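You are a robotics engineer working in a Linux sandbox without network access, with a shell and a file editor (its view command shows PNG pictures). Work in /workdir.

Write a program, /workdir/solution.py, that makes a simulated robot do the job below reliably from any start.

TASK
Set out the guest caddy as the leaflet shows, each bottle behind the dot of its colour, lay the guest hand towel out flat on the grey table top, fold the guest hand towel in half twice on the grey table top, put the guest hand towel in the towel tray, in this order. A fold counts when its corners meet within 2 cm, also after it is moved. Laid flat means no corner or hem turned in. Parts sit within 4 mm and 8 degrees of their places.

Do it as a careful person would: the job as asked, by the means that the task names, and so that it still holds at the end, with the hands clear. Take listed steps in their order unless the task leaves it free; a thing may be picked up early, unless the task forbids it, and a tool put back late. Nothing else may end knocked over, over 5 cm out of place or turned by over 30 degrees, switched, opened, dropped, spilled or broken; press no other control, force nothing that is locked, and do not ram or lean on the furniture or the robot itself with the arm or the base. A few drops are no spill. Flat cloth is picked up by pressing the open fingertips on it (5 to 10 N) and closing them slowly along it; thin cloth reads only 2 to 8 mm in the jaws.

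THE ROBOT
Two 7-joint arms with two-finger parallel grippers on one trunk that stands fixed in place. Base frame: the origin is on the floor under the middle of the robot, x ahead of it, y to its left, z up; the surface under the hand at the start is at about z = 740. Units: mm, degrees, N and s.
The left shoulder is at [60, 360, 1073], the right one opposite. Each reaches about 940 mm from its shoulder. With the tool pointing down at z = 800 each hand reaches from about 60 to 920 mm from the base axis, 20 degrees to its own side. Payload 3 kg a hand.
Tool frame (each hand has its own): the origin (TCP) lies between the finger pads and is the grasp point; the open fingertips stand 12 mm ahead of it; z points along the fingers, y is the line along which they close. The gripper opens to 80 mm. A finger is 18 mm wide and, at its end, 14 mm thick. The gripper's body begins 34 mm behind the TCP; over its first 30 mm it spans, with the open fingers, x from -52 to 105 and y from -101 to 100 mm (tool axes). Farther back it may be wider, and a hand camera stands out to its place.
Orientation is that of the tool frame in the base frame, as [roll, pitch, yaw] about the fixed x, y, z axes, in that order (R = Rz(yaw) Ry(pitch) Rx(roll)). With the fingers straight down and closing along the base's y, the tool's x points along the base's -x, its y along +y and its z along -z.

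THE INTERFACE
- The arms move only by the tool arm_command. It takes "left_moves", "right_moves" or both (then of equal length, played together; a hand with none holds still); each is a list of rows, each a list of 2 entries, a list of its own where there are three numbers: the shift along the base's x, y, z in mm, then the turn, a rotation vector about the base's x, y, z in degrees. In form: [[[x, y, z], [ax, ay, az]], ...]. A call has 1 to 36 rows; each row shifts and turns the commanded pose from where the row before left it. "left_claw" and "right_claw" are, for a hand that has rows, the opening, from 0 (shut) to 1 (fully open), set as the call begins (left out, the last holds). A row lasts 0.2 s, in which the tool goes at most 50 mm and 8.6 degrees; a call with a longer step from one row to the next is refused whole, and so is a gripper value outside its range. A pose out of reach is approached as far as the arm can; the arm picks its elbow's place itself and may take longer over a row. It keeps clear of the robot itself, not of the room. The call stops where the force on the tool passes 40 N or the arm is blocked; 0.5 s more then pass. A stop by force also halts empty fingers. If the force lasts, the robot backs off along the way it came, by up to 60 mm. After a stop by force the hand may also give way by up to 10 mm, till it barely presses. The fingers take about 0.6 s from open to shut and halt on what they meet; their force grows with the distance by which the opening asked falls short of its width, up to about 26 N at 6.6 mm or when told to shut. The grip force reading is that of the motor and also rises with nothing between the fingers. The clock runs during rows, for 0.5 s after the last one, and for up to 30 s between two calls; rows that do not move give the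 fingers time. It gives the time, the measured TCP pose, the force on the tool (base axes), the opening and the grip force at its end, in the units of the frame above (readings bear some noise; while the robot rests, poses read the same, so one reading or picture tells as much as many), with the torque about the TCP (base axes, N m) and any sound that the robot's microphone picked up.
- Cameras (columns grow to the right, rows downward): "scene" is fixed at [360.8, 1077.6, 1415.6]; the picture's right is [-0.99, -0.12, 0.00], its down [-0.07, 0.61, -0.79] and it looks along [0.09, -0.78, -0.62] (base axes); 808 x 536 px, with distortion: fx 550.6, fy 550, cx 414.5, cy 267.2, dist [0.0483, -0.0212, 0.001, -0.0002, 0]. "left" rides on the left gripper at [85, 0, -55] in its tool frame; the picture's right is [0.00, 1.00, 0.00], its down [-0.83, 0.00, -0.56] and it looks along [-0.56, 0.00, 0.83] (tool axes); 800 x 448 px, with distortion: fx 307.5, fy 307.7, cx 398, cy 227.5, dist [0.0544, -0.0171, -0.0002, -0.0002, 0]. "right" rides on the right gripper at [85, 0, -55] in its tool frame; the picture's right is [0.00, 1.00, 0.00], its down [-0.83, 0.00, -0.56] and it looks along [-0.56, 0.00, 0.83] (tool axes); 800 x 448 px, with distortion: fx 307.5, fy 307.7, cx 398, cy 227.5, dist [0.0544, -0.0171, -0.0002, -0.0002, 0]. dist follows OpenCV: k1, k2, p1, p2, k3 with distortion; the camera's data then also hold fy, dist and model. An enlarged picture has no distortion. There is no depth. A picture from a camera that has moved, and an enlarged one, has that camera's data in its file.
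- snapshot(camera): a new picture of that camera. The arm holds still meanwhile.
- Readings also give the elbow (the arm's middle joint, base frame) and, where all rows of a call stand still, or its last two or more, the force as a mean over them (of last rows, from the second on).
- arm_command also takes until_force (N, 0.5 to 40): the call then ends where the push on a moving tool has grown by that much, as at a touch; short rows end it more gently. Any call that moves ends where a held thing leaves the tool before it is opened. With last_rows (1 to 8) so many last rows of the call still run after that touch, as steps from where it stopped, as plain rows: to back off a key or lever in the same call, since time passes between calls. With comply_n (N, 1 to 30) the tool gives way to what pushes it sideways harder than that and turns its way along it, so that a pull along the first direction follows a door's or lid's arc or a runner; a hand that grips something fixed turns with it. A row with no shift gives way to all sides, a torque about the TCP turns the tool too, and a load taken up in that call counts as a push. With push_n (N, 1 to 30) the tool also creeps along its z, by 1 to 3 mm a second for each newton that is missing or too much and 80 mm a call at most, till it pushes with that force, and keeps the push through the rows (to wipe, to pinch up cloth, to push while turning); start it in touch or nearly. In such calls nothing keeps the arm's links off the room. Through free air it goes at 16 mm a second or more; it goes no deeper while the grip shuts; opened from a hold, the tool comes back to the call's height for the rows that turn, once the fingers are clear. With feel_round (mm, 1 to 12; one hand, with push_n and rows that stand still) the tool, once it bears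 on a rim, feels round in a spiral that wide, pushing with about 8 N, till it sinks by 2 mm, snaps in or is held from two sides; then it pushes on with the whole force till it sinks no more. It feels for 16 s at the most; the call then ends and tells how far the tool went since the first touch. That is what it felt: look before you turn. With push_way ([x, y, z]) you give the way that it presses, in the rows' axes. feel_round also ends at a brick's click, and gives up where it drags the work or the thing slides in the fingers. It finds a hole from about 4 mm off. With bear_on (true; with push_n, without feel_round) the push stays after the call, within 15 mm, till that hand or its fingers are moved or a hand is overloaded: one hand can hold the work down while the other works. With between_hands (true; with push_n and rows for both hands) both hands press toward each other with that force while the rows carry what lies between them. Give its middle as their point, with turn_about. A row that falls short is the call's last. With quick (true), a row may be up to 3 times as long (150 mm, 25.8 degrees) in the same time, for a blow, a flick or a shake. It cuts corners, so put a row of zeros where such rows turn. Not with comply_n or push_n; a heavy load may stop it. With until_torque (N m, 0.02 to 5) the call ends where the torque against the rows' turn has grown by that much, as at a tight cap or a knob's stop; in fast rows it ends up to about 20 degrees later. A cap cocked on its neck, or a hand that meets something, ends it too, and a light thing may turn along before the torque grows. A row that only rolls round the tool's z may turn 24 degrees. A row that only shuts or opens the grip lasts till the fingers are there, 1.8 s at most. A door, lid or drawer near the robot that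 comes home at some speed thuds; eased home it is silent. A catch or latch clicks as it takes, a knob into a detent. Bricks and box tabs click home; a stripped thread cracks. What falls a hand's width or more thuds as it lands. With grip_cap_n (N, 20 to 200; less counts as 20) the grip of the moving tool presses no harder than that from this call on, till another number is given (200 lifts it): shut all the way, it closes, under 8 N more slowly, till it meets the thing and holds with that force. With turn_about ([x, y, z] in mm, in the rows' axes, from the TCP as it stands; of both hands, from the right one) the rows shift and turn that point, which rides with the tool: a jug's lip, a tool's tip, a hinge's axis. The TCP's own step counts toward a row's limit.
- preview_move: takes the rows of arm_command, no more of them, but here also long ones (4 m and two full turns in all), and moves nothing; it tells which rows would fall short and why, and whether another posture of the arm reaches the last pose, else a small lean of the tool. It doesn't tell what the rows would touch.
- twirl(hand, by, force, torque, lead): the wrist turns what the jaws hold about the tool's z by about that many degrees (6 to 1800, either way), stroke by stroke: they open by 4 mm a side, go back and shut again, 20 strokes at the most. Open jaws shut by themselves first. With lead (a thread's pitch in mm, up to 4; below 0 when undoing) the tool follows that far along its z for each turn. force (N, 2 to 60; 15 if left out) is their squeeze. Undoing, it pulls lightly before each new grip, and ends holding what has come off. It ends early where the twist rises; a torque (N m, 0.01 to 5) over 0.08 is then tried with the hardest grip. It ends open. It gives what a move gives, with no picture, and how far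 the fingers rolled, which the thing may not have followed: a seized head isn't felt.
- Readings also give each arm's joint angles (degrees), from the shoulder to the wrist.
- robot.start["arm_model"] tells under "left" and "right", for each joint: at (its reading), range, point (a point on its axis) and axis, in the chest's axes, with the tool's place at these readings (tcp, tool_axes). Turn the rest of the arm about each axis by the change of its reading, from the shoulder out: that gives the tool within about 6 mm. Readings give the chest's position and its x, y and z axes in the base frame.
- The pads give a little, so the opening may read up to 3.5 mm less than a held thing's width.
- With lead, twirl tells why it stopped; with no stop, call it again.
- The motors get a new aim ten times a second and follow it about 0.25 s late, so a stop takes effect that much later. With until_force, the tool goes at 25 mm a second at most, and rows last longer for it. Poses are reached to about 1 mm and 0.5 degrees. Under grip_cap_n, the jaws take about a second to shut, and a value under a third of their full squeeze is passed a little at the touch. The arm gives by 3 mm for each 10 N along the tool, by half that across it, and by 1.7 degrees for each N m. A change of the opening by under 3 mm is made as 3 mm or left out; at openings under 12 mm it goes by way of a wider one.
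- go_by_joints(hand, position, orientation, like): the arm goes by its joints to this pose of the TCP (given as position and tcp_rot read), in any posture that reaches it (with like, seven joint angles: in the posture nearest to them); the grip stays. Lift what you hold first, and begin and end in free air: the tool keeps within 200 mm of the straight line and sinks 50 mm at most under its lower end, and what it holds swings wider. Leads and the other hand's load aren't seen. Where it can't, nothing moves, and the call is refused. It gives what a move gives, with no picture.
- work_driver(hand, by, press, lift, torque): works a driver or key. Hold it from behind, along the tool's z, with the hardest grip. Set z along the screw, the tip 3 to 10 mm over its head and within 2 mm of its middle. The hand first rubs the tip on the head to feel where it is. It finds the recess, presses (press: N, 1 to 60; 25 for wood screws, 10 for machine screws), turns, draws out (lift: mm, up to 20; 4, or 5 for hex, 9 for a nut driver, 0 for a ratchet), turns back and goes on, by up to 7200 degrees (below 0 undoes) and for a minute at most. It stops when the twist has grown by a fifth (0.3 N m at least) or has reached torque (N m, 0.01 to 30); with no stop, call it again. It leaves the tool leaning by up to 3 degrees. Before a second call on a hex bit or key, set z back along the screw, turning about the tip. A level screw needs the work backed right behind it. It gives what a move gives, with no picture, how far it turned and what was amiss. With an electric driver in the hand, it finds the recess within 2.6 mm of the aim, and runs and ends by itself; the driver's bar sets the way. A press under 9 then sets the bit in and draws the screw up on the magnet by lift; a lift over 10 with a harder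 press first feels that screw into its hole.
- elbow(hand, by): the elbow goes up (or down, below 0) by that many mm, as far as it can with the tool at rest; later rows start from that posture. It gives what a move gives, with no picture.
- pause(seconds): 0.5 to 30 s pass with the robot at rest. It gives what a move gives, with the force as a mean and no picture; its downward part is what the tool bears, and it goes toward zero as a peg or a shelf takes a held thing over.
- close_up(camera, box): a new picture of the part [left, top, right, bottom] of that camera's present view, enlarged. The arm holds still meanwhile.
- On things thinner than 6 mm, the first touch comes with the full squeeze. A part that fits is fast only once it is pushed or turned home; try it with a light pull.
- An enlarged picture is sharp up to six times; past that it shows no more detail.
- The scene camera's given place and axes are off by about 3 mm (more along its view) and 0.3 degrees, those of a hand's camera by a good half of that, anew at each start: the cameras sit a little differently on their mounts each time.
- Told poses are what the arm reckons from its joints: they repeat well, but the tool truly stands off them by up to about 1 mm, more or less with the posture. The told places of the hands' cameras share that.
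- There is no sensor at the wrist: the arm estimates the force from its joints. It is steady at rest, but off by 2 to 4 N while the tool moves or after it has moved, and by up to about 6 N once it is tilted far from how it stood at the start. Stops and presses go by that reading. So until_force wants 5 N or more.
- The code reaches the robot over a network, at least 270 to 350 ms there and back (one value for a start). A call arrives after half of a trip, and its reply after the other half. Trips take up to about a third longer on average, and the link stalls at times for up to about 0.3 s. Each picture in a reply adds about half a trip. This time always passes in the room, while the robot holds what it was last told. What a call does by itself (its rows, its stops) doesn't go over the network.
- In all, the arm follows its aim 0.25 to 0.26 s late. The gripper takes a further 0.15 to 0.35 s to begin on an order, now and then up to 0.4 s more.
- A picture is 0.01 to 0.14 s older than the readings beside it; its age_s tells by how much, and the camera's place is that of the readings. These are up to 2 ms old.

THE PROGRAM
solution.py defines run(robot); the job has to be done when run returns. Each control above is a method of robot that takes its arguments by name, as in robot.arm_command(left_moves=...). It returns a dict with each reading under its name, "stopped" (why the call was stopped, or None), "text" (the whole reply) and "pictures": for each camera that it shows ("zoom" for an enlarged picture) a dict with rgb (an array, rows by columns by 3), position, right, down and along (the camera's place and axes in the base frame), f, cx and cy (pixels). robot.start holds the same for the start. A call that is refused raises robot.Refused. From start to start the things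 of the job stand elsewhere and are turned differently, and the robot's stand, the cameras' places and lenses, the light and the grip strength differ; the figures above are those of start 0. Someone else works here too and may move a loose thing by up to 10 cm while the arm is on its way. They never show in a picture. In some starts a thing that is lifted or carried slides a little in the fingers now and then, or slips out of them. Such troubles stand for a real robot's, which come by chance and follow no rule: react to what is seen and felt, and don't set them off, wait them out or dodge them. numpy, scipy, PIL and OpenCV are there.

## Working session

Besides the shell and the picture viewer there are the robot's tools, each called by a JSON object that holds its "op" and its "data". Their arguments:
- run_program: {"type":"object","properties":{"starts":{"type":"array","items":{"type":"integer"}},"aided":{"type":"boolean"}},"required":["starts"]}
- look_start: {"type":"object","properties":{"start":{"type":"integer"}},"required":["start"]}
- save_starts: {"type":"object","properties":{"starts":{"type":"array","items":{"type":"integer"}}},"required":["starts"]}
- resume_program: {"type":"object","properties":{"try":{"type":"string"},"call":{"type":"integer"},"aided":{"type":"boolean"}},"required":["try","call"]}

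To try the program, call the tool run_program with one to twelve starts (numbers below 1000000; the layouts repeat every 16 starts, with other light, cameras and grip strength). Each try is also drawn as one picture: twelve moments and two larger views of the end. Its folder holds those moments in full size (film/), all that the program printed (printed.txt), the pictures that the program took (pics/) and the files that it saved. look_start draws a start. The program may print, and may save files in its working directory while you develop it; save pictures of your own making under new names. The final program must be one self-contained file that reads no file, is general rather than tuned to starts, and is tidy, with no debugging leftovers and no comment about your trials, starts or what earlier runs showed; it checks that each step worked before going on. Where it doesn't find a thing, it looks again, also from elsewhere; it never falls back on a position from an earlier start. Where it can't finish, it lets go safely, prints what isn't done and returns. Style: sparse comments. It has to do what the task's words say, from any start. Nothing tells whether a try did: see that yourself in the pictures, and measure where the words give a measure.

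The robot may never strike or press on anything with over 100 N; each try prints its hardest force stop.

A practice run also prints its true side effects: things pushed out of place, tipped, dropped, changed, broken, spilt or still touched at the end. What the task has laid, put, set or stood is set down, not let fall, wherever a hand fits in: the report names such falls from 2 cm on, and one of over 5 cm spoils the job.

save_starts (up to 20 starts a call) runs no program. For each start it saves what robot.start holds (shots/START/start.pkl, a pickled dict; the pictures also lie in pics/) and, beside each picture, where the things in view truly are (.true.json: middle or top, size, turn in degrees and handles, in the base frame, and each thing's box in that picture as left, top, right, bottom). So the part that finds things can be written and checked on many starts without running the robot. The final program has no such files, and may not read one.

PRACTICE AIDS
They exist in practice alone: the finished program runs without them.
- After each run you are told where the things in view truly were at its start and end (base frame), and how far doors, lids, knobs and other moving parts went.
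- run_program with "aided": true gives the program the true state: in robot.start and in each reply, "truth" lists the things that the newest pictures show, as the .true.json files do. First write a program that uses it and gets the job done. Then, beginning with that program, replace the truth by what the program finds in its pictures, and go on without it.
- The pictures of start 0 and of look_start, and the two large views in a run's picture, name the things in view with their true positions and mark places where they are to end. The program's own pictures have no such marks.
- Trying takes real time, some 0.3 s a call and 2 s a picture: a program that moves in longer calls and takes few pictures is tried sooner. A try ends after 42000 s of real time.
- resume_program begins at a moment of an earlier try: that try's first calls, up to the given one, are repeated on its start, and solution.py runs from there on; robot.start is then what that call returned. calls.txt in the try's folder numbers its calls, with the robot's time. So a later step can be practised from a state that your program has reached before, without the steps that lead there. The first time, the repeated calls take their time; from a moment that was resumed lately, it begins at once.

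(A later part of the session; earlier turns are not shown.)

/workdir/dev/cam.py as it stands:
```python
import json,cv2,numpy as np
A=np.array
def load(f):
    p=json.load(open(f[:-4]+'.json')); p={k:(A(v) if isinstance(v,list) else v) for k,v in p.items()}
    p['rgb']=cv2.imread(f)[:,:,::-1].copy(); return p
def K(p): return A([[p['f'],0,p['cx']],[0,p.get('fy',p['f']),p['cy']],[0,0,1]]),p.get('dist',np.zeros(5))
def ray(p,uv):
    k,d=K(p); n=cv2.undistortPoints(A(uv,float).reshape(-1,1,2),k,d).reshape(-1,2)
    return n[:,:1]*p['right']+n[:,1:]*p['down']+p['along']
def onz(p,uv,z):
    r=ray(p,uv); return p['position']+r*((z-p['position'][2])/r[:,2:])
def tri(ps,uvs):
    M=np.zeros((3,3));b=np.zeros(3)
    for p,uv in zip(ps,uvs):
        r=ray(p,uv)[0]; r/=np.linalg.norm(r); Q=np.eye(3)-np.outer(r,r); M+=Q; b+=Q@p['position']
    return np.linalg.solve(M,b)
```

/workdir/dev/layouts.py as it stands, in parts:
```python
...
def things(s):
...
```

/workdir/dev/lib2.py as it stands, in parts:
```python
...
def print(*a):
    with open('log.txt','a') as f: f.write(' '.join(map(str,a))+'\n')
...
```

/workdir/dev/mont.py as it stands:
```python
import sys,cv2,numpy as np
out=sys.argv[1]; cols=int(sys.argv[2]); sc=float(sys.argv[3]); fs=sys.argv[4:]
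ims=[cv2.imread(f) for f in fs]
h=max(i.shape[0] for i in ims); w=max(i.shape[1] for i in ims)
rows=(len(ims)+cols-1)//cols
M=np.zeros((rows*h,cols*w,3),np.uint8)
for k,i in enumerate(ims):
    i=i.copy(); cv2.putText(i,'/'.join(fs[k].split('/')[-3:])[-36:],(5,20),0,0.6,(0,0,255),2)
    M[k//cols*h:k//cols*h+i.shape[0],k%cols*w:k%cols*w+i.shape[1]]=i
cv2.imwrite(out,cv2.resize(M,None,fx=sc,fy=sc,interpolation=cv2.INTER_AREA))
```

View /workdir/dev/a.png

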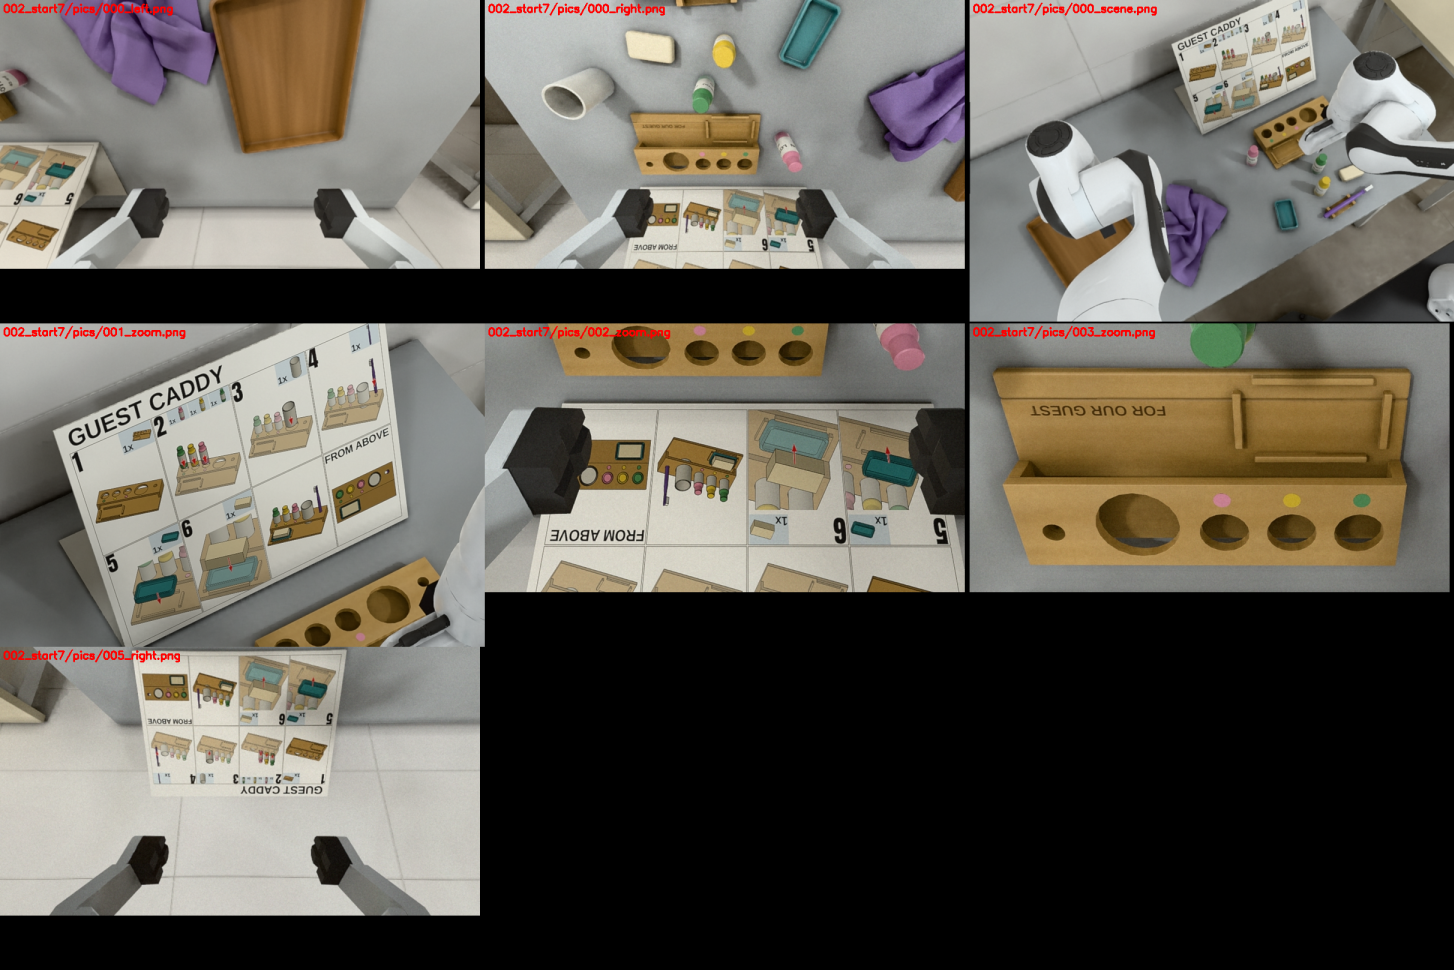

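```bash
cd /workdir; python dev/mont.py dev/a.png 2 1 $(ls runs/003_start7/pics/*.png | tail -n +4 | head -10)
```

```text
(no output)
```

View /workdir/dev/a.png

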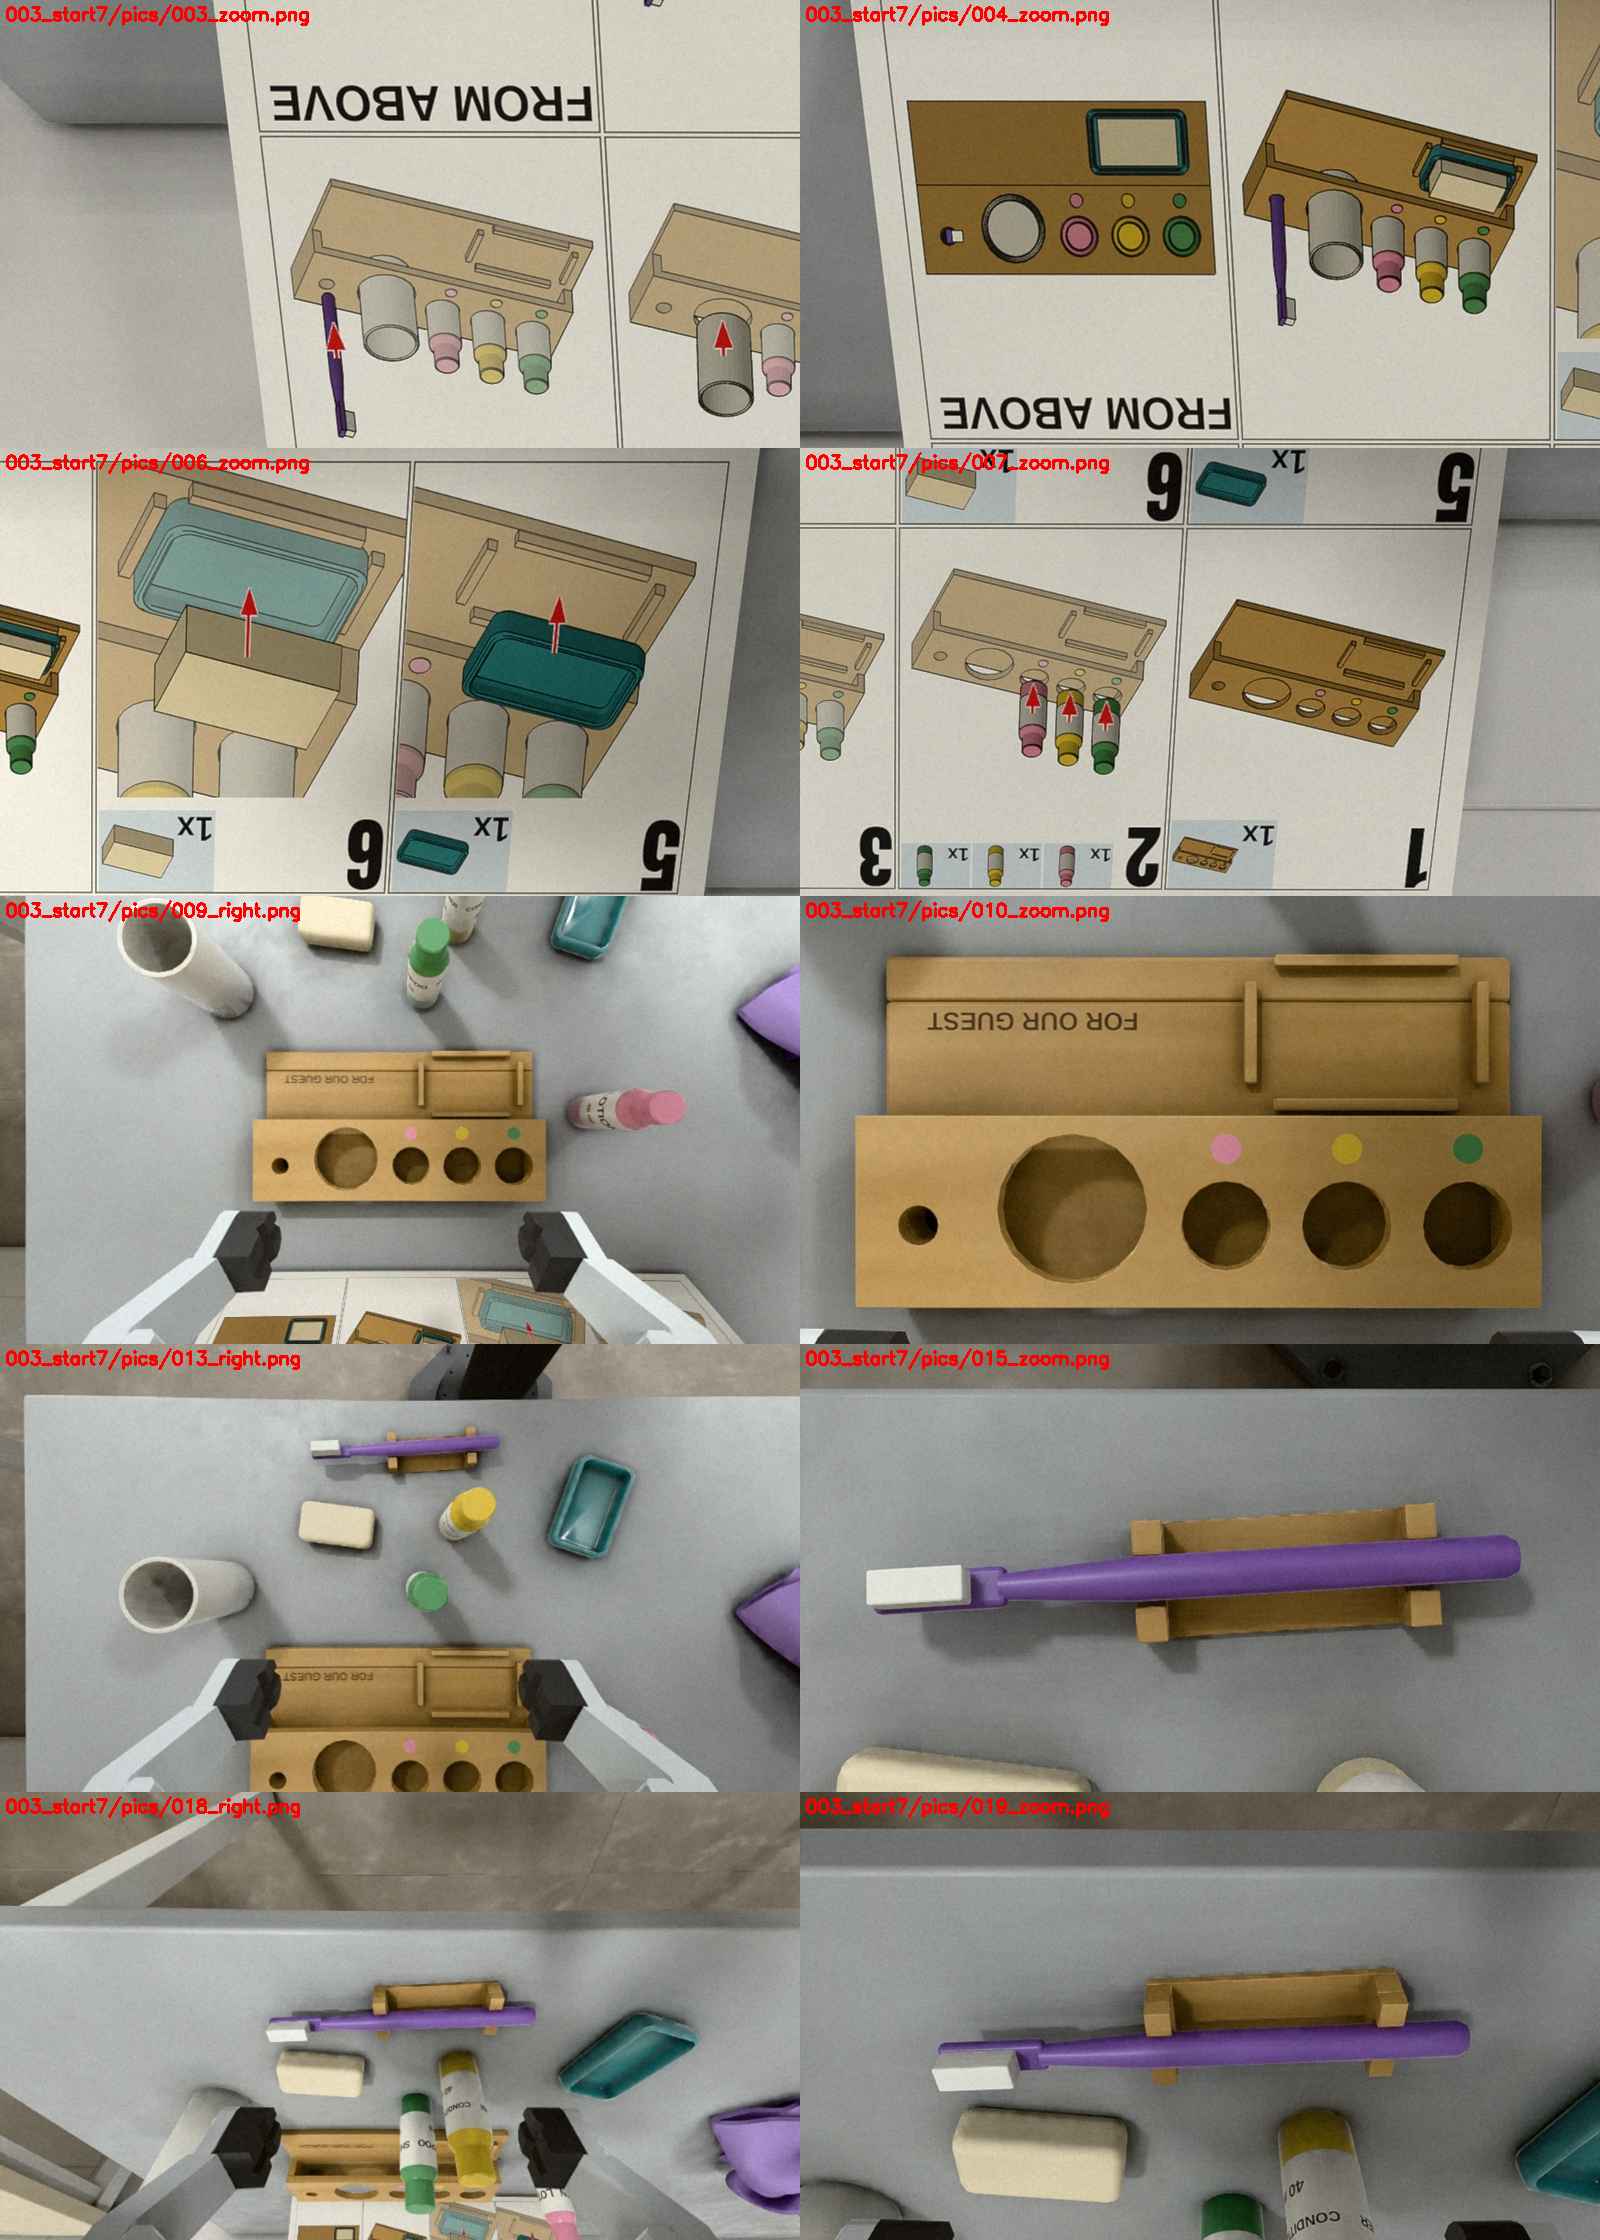

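```bash
cd /workdir; python dev/mont.py dev/a.png 4 0.55 $(for s in $(seq 0 15); do echo shots/$s/pics/000_right.png; done)
```

```text
(no output)
```

View /workdir/dev/a.png

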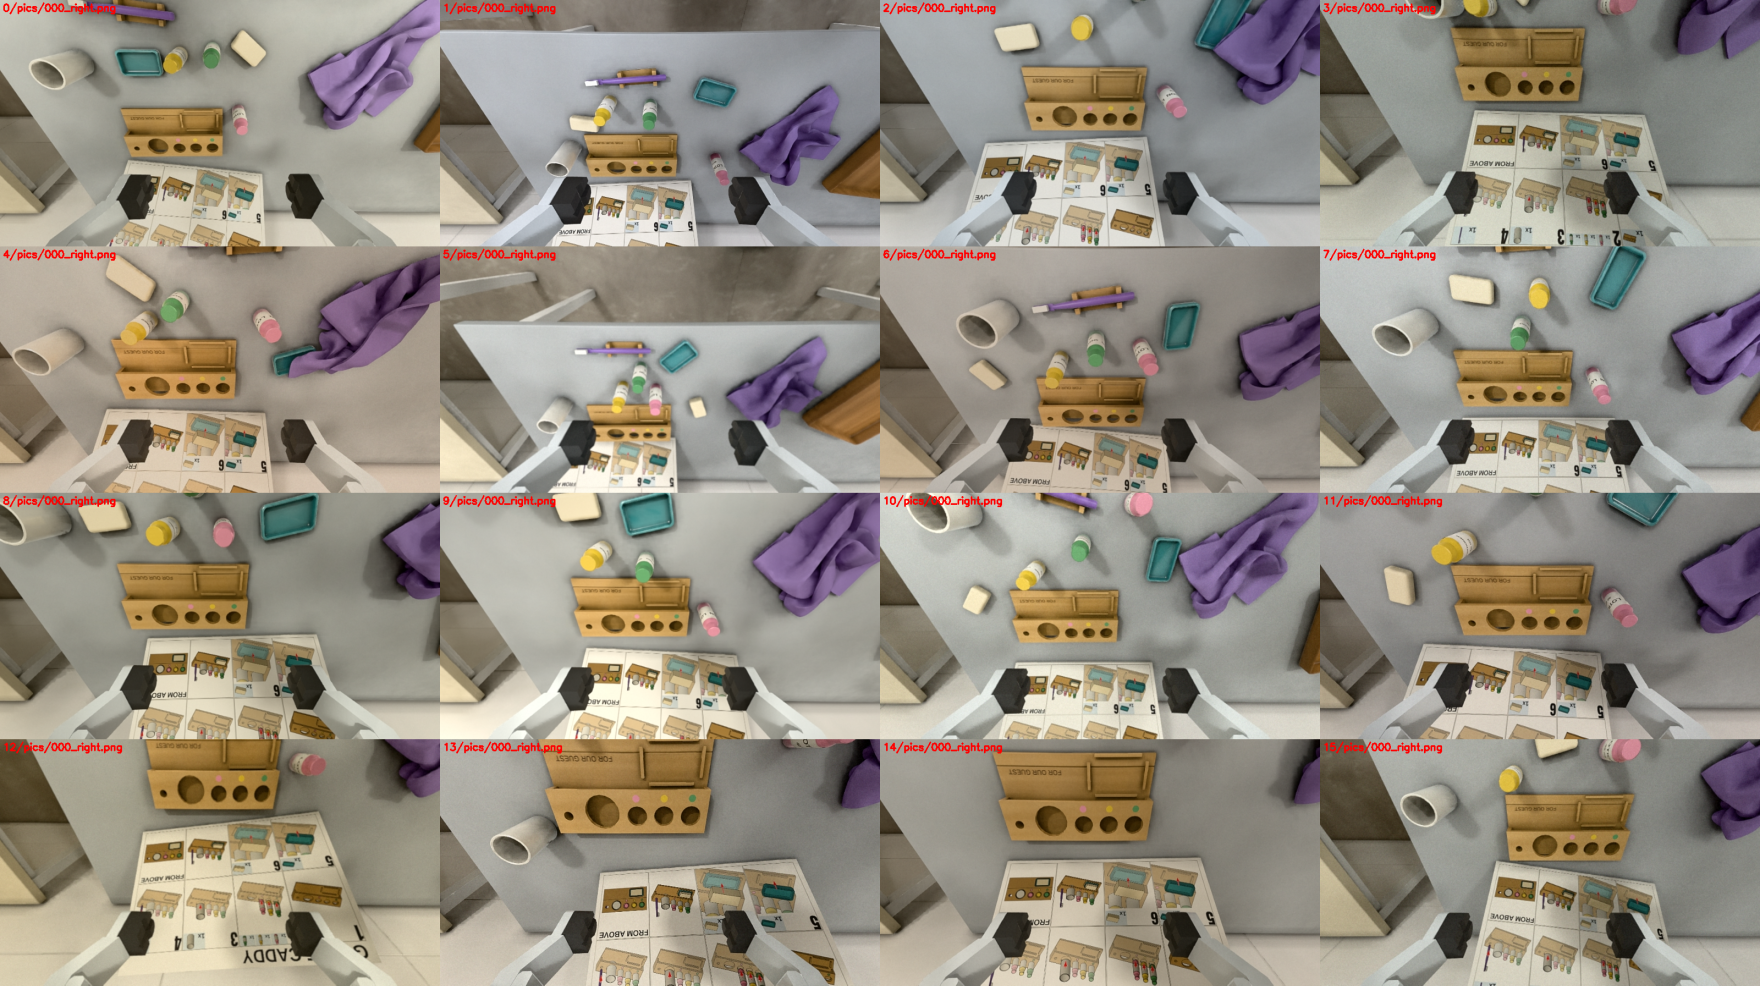

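```bash
cd /workdir/dev; python -c "
from layouts import *
for s in (2,3,4,7,9,12,13):
    T=things(s); print(s,[ (k,v) for k,v in T.items() if 'leaflet' in k])
from cam import *
p=load('../runs/002_start7/pics/001_zoom.png'); print(p['rgb'].shape)
s=1/0.6
for n,uv,z in (('TL',(55,431-322),1005),('BL',(133,646-322),741),('BR',(408,518-322),741),('back',(59,540-322),741)):
    print(n,onz(p,A(uv)*s,z))
p=load('../shots/0/pics/000_scene.png')
for n,uv,z in (('TL',(198,75),1005),('TR',(291,40),1005),('BL',(287,222),741),('back',(211,210),741)):
    print(n,onz(p,A(uv),z))
import pickle
st=pickle.load(open('../shots/3/start.pkl','rb')); print(st.keys()); print(st['pictures']['right'].keys()); print(st['arm_model']['right'])
for s in range(6):
    st=pickle.load(open(f'../shots/{s}/start.pkl','rb')); p=st['pictures']['right']
    from scipy.spatial.transform import Rotation as R
    M=R.from_euler('xyz',st['right_tcp_rot'],degrees=True).as_matrix()
    print(M.T@(A(p['position'])-st['right_position']),M.T@A(p['along']),p['f'],p['cx'],p['cy'],p['position'],p['along'])
"

```

```text
2 [('caddy leaflet', {'name': 'caddy leaflet', 'centre': [857.0, -412.0, 873.0], 'size': [420.0, 193.0, 265.0], 'yaw': -87.0, 'tilt': 0, 'foot_top_z': [740.0, 1005.0], 'box': [-16, 187, 142, 342]})]
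3 [('caddy leaflet', {'name': 'caddy leaflet', 'centre': [802.0, -173.0, 873.0], 'size': [420.0, 193.0, 265.0], 'yaw': -92.0, 'tilt': 0, 'foot_top_z': [740.0, 1005.0], 'box': [-16, 161, 248, 434]})]
4 [('caddy leaflet', {'name': 'caddy leaflet', 'centre': [926.0, -359.0, 873.0], 'size': [420.0, 193.0, 265.0], 'yaw': -92.0, 'tilt': 0, 'foot_top_z': [740.0, 1005.0], 'box': [-16, 245, 205, 458]})]
7 [('caddy leaflet', {'name': 'caddy leaflet', 'centre': [878.0, -207.0, 873.0], 'size': [420.0, 193.0, 265.0], 'yaw': -90.0, 'tilt': 0, 'foot_top_z': [740.0, 1005.0], 'box': [-16, 236, 214, 458]})]
9 [('caddy leaflet', {'name': 'caddy leaflet', 'centre': [885.0, -298.0, 873.0], 'size': [420.0, 193.0, 265.0], 'yaw': -94.0, 'tilt': 0, 'foot_top_z': [740.0, 1005.0], 'box': [-16, 227, 245, 458]})]
12 [('caddy leaflet', {'name': 'caddy leaflet', 'centre': [795.0, -218.0, 873.0], 'size': [420.0, 193.0, 265.0], 'yaw': -83.0, 'tilt': 0, 'foot_top_z': [740.0, 1005.0], 'box': [-16, 178, 236, 458]})]
13 [('caddy leaflet', {'name': 'caddy leaflet', 'centre': [745.0, -130.0, 873.0], 'size': [420.0, 193.0, 265.0], 'yaw': -85.0, 'tilt': 0, 'foot_top_z': [740.0, 1005.0], 'box': [-16, 216, 303, 458]})]
(539, 808, 3)
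TL [[ 925.88573098    3.67382977 1005.        ]]
BL [[784.27700375  -5.75875035 741.        ]]
BR [[ 776.61128617 -414.41782049  741.        ]]
back [[969.35943917   5.01635031 741.        ]]
TL [[ 960.94436962  -42.80554246 1005.        ]]
TR [[ 839.98118692 -314.37747253 1005.        ]]
BL [[762.73027637 100.15340095 741.        ]]
back [[947.25047872  73.54646149 741.        ]]
dict_keys(['stopped', 'text', 't', 'left_position', 'left_tcp_rot', 'left_contact_force', 'left_moment', 'left_finger_gap', 'left_grip_force', 'left_joint angles', 'left_elbow', 'right_position', 'right_tcp_rot', 'right_contact_force', 'right_moment', 'right_finger_gap', 'right_grip_force', 'right_joint angles', 'right_elbow', 'chest position', 'chest axes', 'pictures', 'arm_model'])
dict_keys(['position', 'right', 'down', 'along', 'f', 'cx', 'cy', 'fy', 'dist', 'model', 'age_s', 'rgb'])
{'at': [11.01, -0.49, 4.08, 121.53, 0.01, 58.95, 15.24], 'range': [[-164.0, 164.0], [-99.0, 99.0], [-164.0, 164.0], [6.0, 174.0], [-164.0, 164.0], [-33.0, 179.0], [-209.0, 119.0]], 'point': [[60.0, -360.0, 0.0], [60.0, -360.0, 0.0], [57.3, -360.5, 316.0], [137.0, -339.0, 316.7], [495.7, -242.3, 189.4], [495.7, -242.3, 189.4], [580.7, -219.5, 82.4]], 'axis': [[0.0, 0.0, 1.0], [-0.191, 0.9816, 0.0], [-0.0084, -0.0016, 1.0], [-0.2605, 0.9655, -0.0006], [0.8274, 0.2229, -0.5156], [-0.2603, 0.9655, -0.0004], [0.0004, -0.0003, -1.0]], 'slides': [False, False, False, False, False, False, False], 'tcp': [580.8, -219.5, -17.6], 'tool_axes': [[-1.0, 0.0025, -0.0004], [0.0025, 1.0, -0.0003], [0.0004, -0.0003, -1.0]]}
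[ 86.1   0.2 -55.6] [-0.5614 -0.0009  0.8276] 307.5 398.0 227.5 [ 322.1  -44.  1118.4] [ 0.5614 -0.0009 -0.8276]
[ 85.7  -0.8 -55.8] [-0.5612 -0.0024  0.8277] 307.5 398.0 227.5 [ 345.4 -284.1 1113.2] [ 0.5612 -0.0024 -0.8277]
[ 85.5   0.1 -55.4] [-5.627e-01 -5.000e-04  8.267e-01] 307.5 398.0 227.5 [ 479.5 -329.9 1088.9] [ 5.627e-01 -5.000e-04 -8.267e-01]
[ 85.59982756  -0.19880037 -55.5       ] [-5.6250146e-01  5.6349995e-04  8.2680000e-01] 307.5 398.0 227.5 [ 494.9 -219.6 1110.9] [ 0.5625 -0.0014 -0.8268]
[ 84.69847473  -0.94782809 -55.6       ] [-5.60601241e-01 -2.21567090e-04  8.28100000e-01] 307.5 398.0 227.5 [ 486.8 -272.4 1064.7] [ 0.5606 -0.0012 -0.8281]
[ 84.5   0.4 -55.6] [-5.635e-01  4.000e-04  8.262e-01] 307.5 398.0 227.5 [ 259.9 -467.9 1107.8] [ 5.635e-01  4.000e-04 -8.262e-01]
```

```bash
cd /workdir/dev; python -c "
import pickle,numpy as np,cv2
np.set_printoptions(suppress=True,precision=2,linewidth=200)
A=np.array
from scipy.spatial.transform import Rotation as R
for s in list(range(8))+[16,17,32,33]:
  for h in('right','left'):
    st=pickle.load(open(f'../shots/{s}/start.pkl','rb')); p=st['pictures'][h]
    M=R.from_euler('xyz',st[h+'_tcp_rot'],degrees=True).as_matrix()
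    g=p['rgb'].astype(float).max(2); out=[]
    for x0,x1 in((180,320),(480,620)):
        w=cv2.GaussianBlur(g[295:410,x0:x1],(0,0),1); t=(np.percentile(w,10)+np.percentile(w,60))/2
        n,l,stt,c=cv2.connectedComponentsWithStats(np.uint8(w<t)); k=1+np.argmax(stt[1:,4]); out+=list(c[k]+[x0,295])
    print(s,h,M.T@(A(p['position'])-st[h+'_position']),1000*M.T@A(p['along']),p['f'],p['cx'],p['cy'],A(out))
"

```

```text
0 right [ 86.1   0.2 -55.6] [-561.4   -0.9  827.6] 307.5 398.0 227.5 [249.45 355.59 551.   354.98]
0 left [ 85.9    0.35 -54.95] [-561.75   -0.22  827.32] 307.5 398.0 227.5 [238.14 350.29 541.67 352.1 ]
1 right [ 85.7  -0.8 -55.8] [-561.2   -2.4  827.7] 307.5 398.0 227.5 [240.27 362.72 558.77 363.21]
1 left [ 86.2  -0.2 -55.2] [-560.9   -2.5  827.9] 307.5 398.0 227.5 [251.34 346.92 542.88 346.38]
2 right [ 85.5   0.1 -55.4] [-562.7   -0.5  826.7] 307.5 398.0 227.5 [245.28 338.05 541.43 350.84]
2 left [ 85.5   0.4 -55.2] [-561.9   -0.4  827.2] 307.5 398.0 227.5 [247.48 361.82 556.51 362.97]
3 right [ 85.6  -0.2 -55.5] [-562.5     0.56  826.8 ] 307.5 398.0 227.5 [258.43 348.72 545.01 349.08]
3 left [ 85.9   0.4 -55.2] [-561.    -0.5  827.8] 307.5 398.0 227.5 [240.34 332.29 539.49 353.65]
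4 right [ 84.7   -0.95 -55.6 ] [-560.6    -0.22  828.1 ] 307.5 398.0 227.5 [249.12 352.43 539.84 352.33]
4 left [ 85.5  -1.  -55. ] [-561.2   -0.7  827.7] 307.5 398.0 227.5 [252.16 345.05 546.49 344.43]
5 right [ 84.5   0.4 -55.6] [-563.5    0.4  826.2] 307.5 398.0 227.5 [254.75 353.62 556.88 355.33]
5 left [ 84.1   0.1 -55.2] [-563.3    0.5  826.2] 307.5 398.0 227.5 [246.24 350.72 544.73 350.84]
6 right [ 85.1  -0.7 -55.9] [-561.8   -0.3  827.3] 307.5 398.0 227.5 [248.01 350.54 541.24 350.67]
6 left [ 85.3  -0.6 -55. ] [-561.8   -0.3  827.3] 307.5 398.0 227.5 [250.13 349.09 539.59 349.88]
7 right [ 85.4  -0.7 -55.6] [-561.8   -0.7  827.3] 307.5 398.0 227.5 [249.81 354.19 544.54 355.14]
7 left [ 85.7   -0.25 -54.9 ] [-562.3     0.22  827.  ] 307.5 398.0 227.5 [250.03 353.22 555.13 353.55]
16 right [ 85.5   -1.05 -55.4 ] [-562.39    1.22  826.84] 307.5 398.0 227.5 [245.75 356.51 546.26 356.89]
16 left [ 85.8  -0.8 -55.3] [-562.6    0.6  826.8] 307.5 398.0 227.5 [255.91 360.14 545.69 358.66]
17 right [ 84.4   -0.85 -55.8 ] [-561.2    -1.42  827.7 ] 307.5 398.0 227.5 [253.46 352.79 543.2  356.45]
17 left [ 85.3  -0.9 -54.7] [-562.5   -1.6  826.8] 307.5 398.0 227.5 [248.63 342.85 540.23 343.69]
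32 right [ 85.5  -0.3 -55.3] [-563.3   -0.5  826.3] 307.5 398.0 227.5 [254.16 347.96 544.58 347.83]
32 left [ 85.5  -0.1 -55.3] [-563.      0.84  826.5 ] 307.5 398.0 227.5 [244.48 353.62 545.71 353.04]
33 right [ 84.     0.15 -55.4 ] [-562.5    -0.02  826.8 ] 307.5 398.0 227.5 [252.29 348.39 533.72 348.04]
33 left [ 84.3   -0.35 -55.1 ] [-562.7    -1.02  826.7 ] 307.5 398.0 227.5 [241.06 354.51 544.46 354.56]
```

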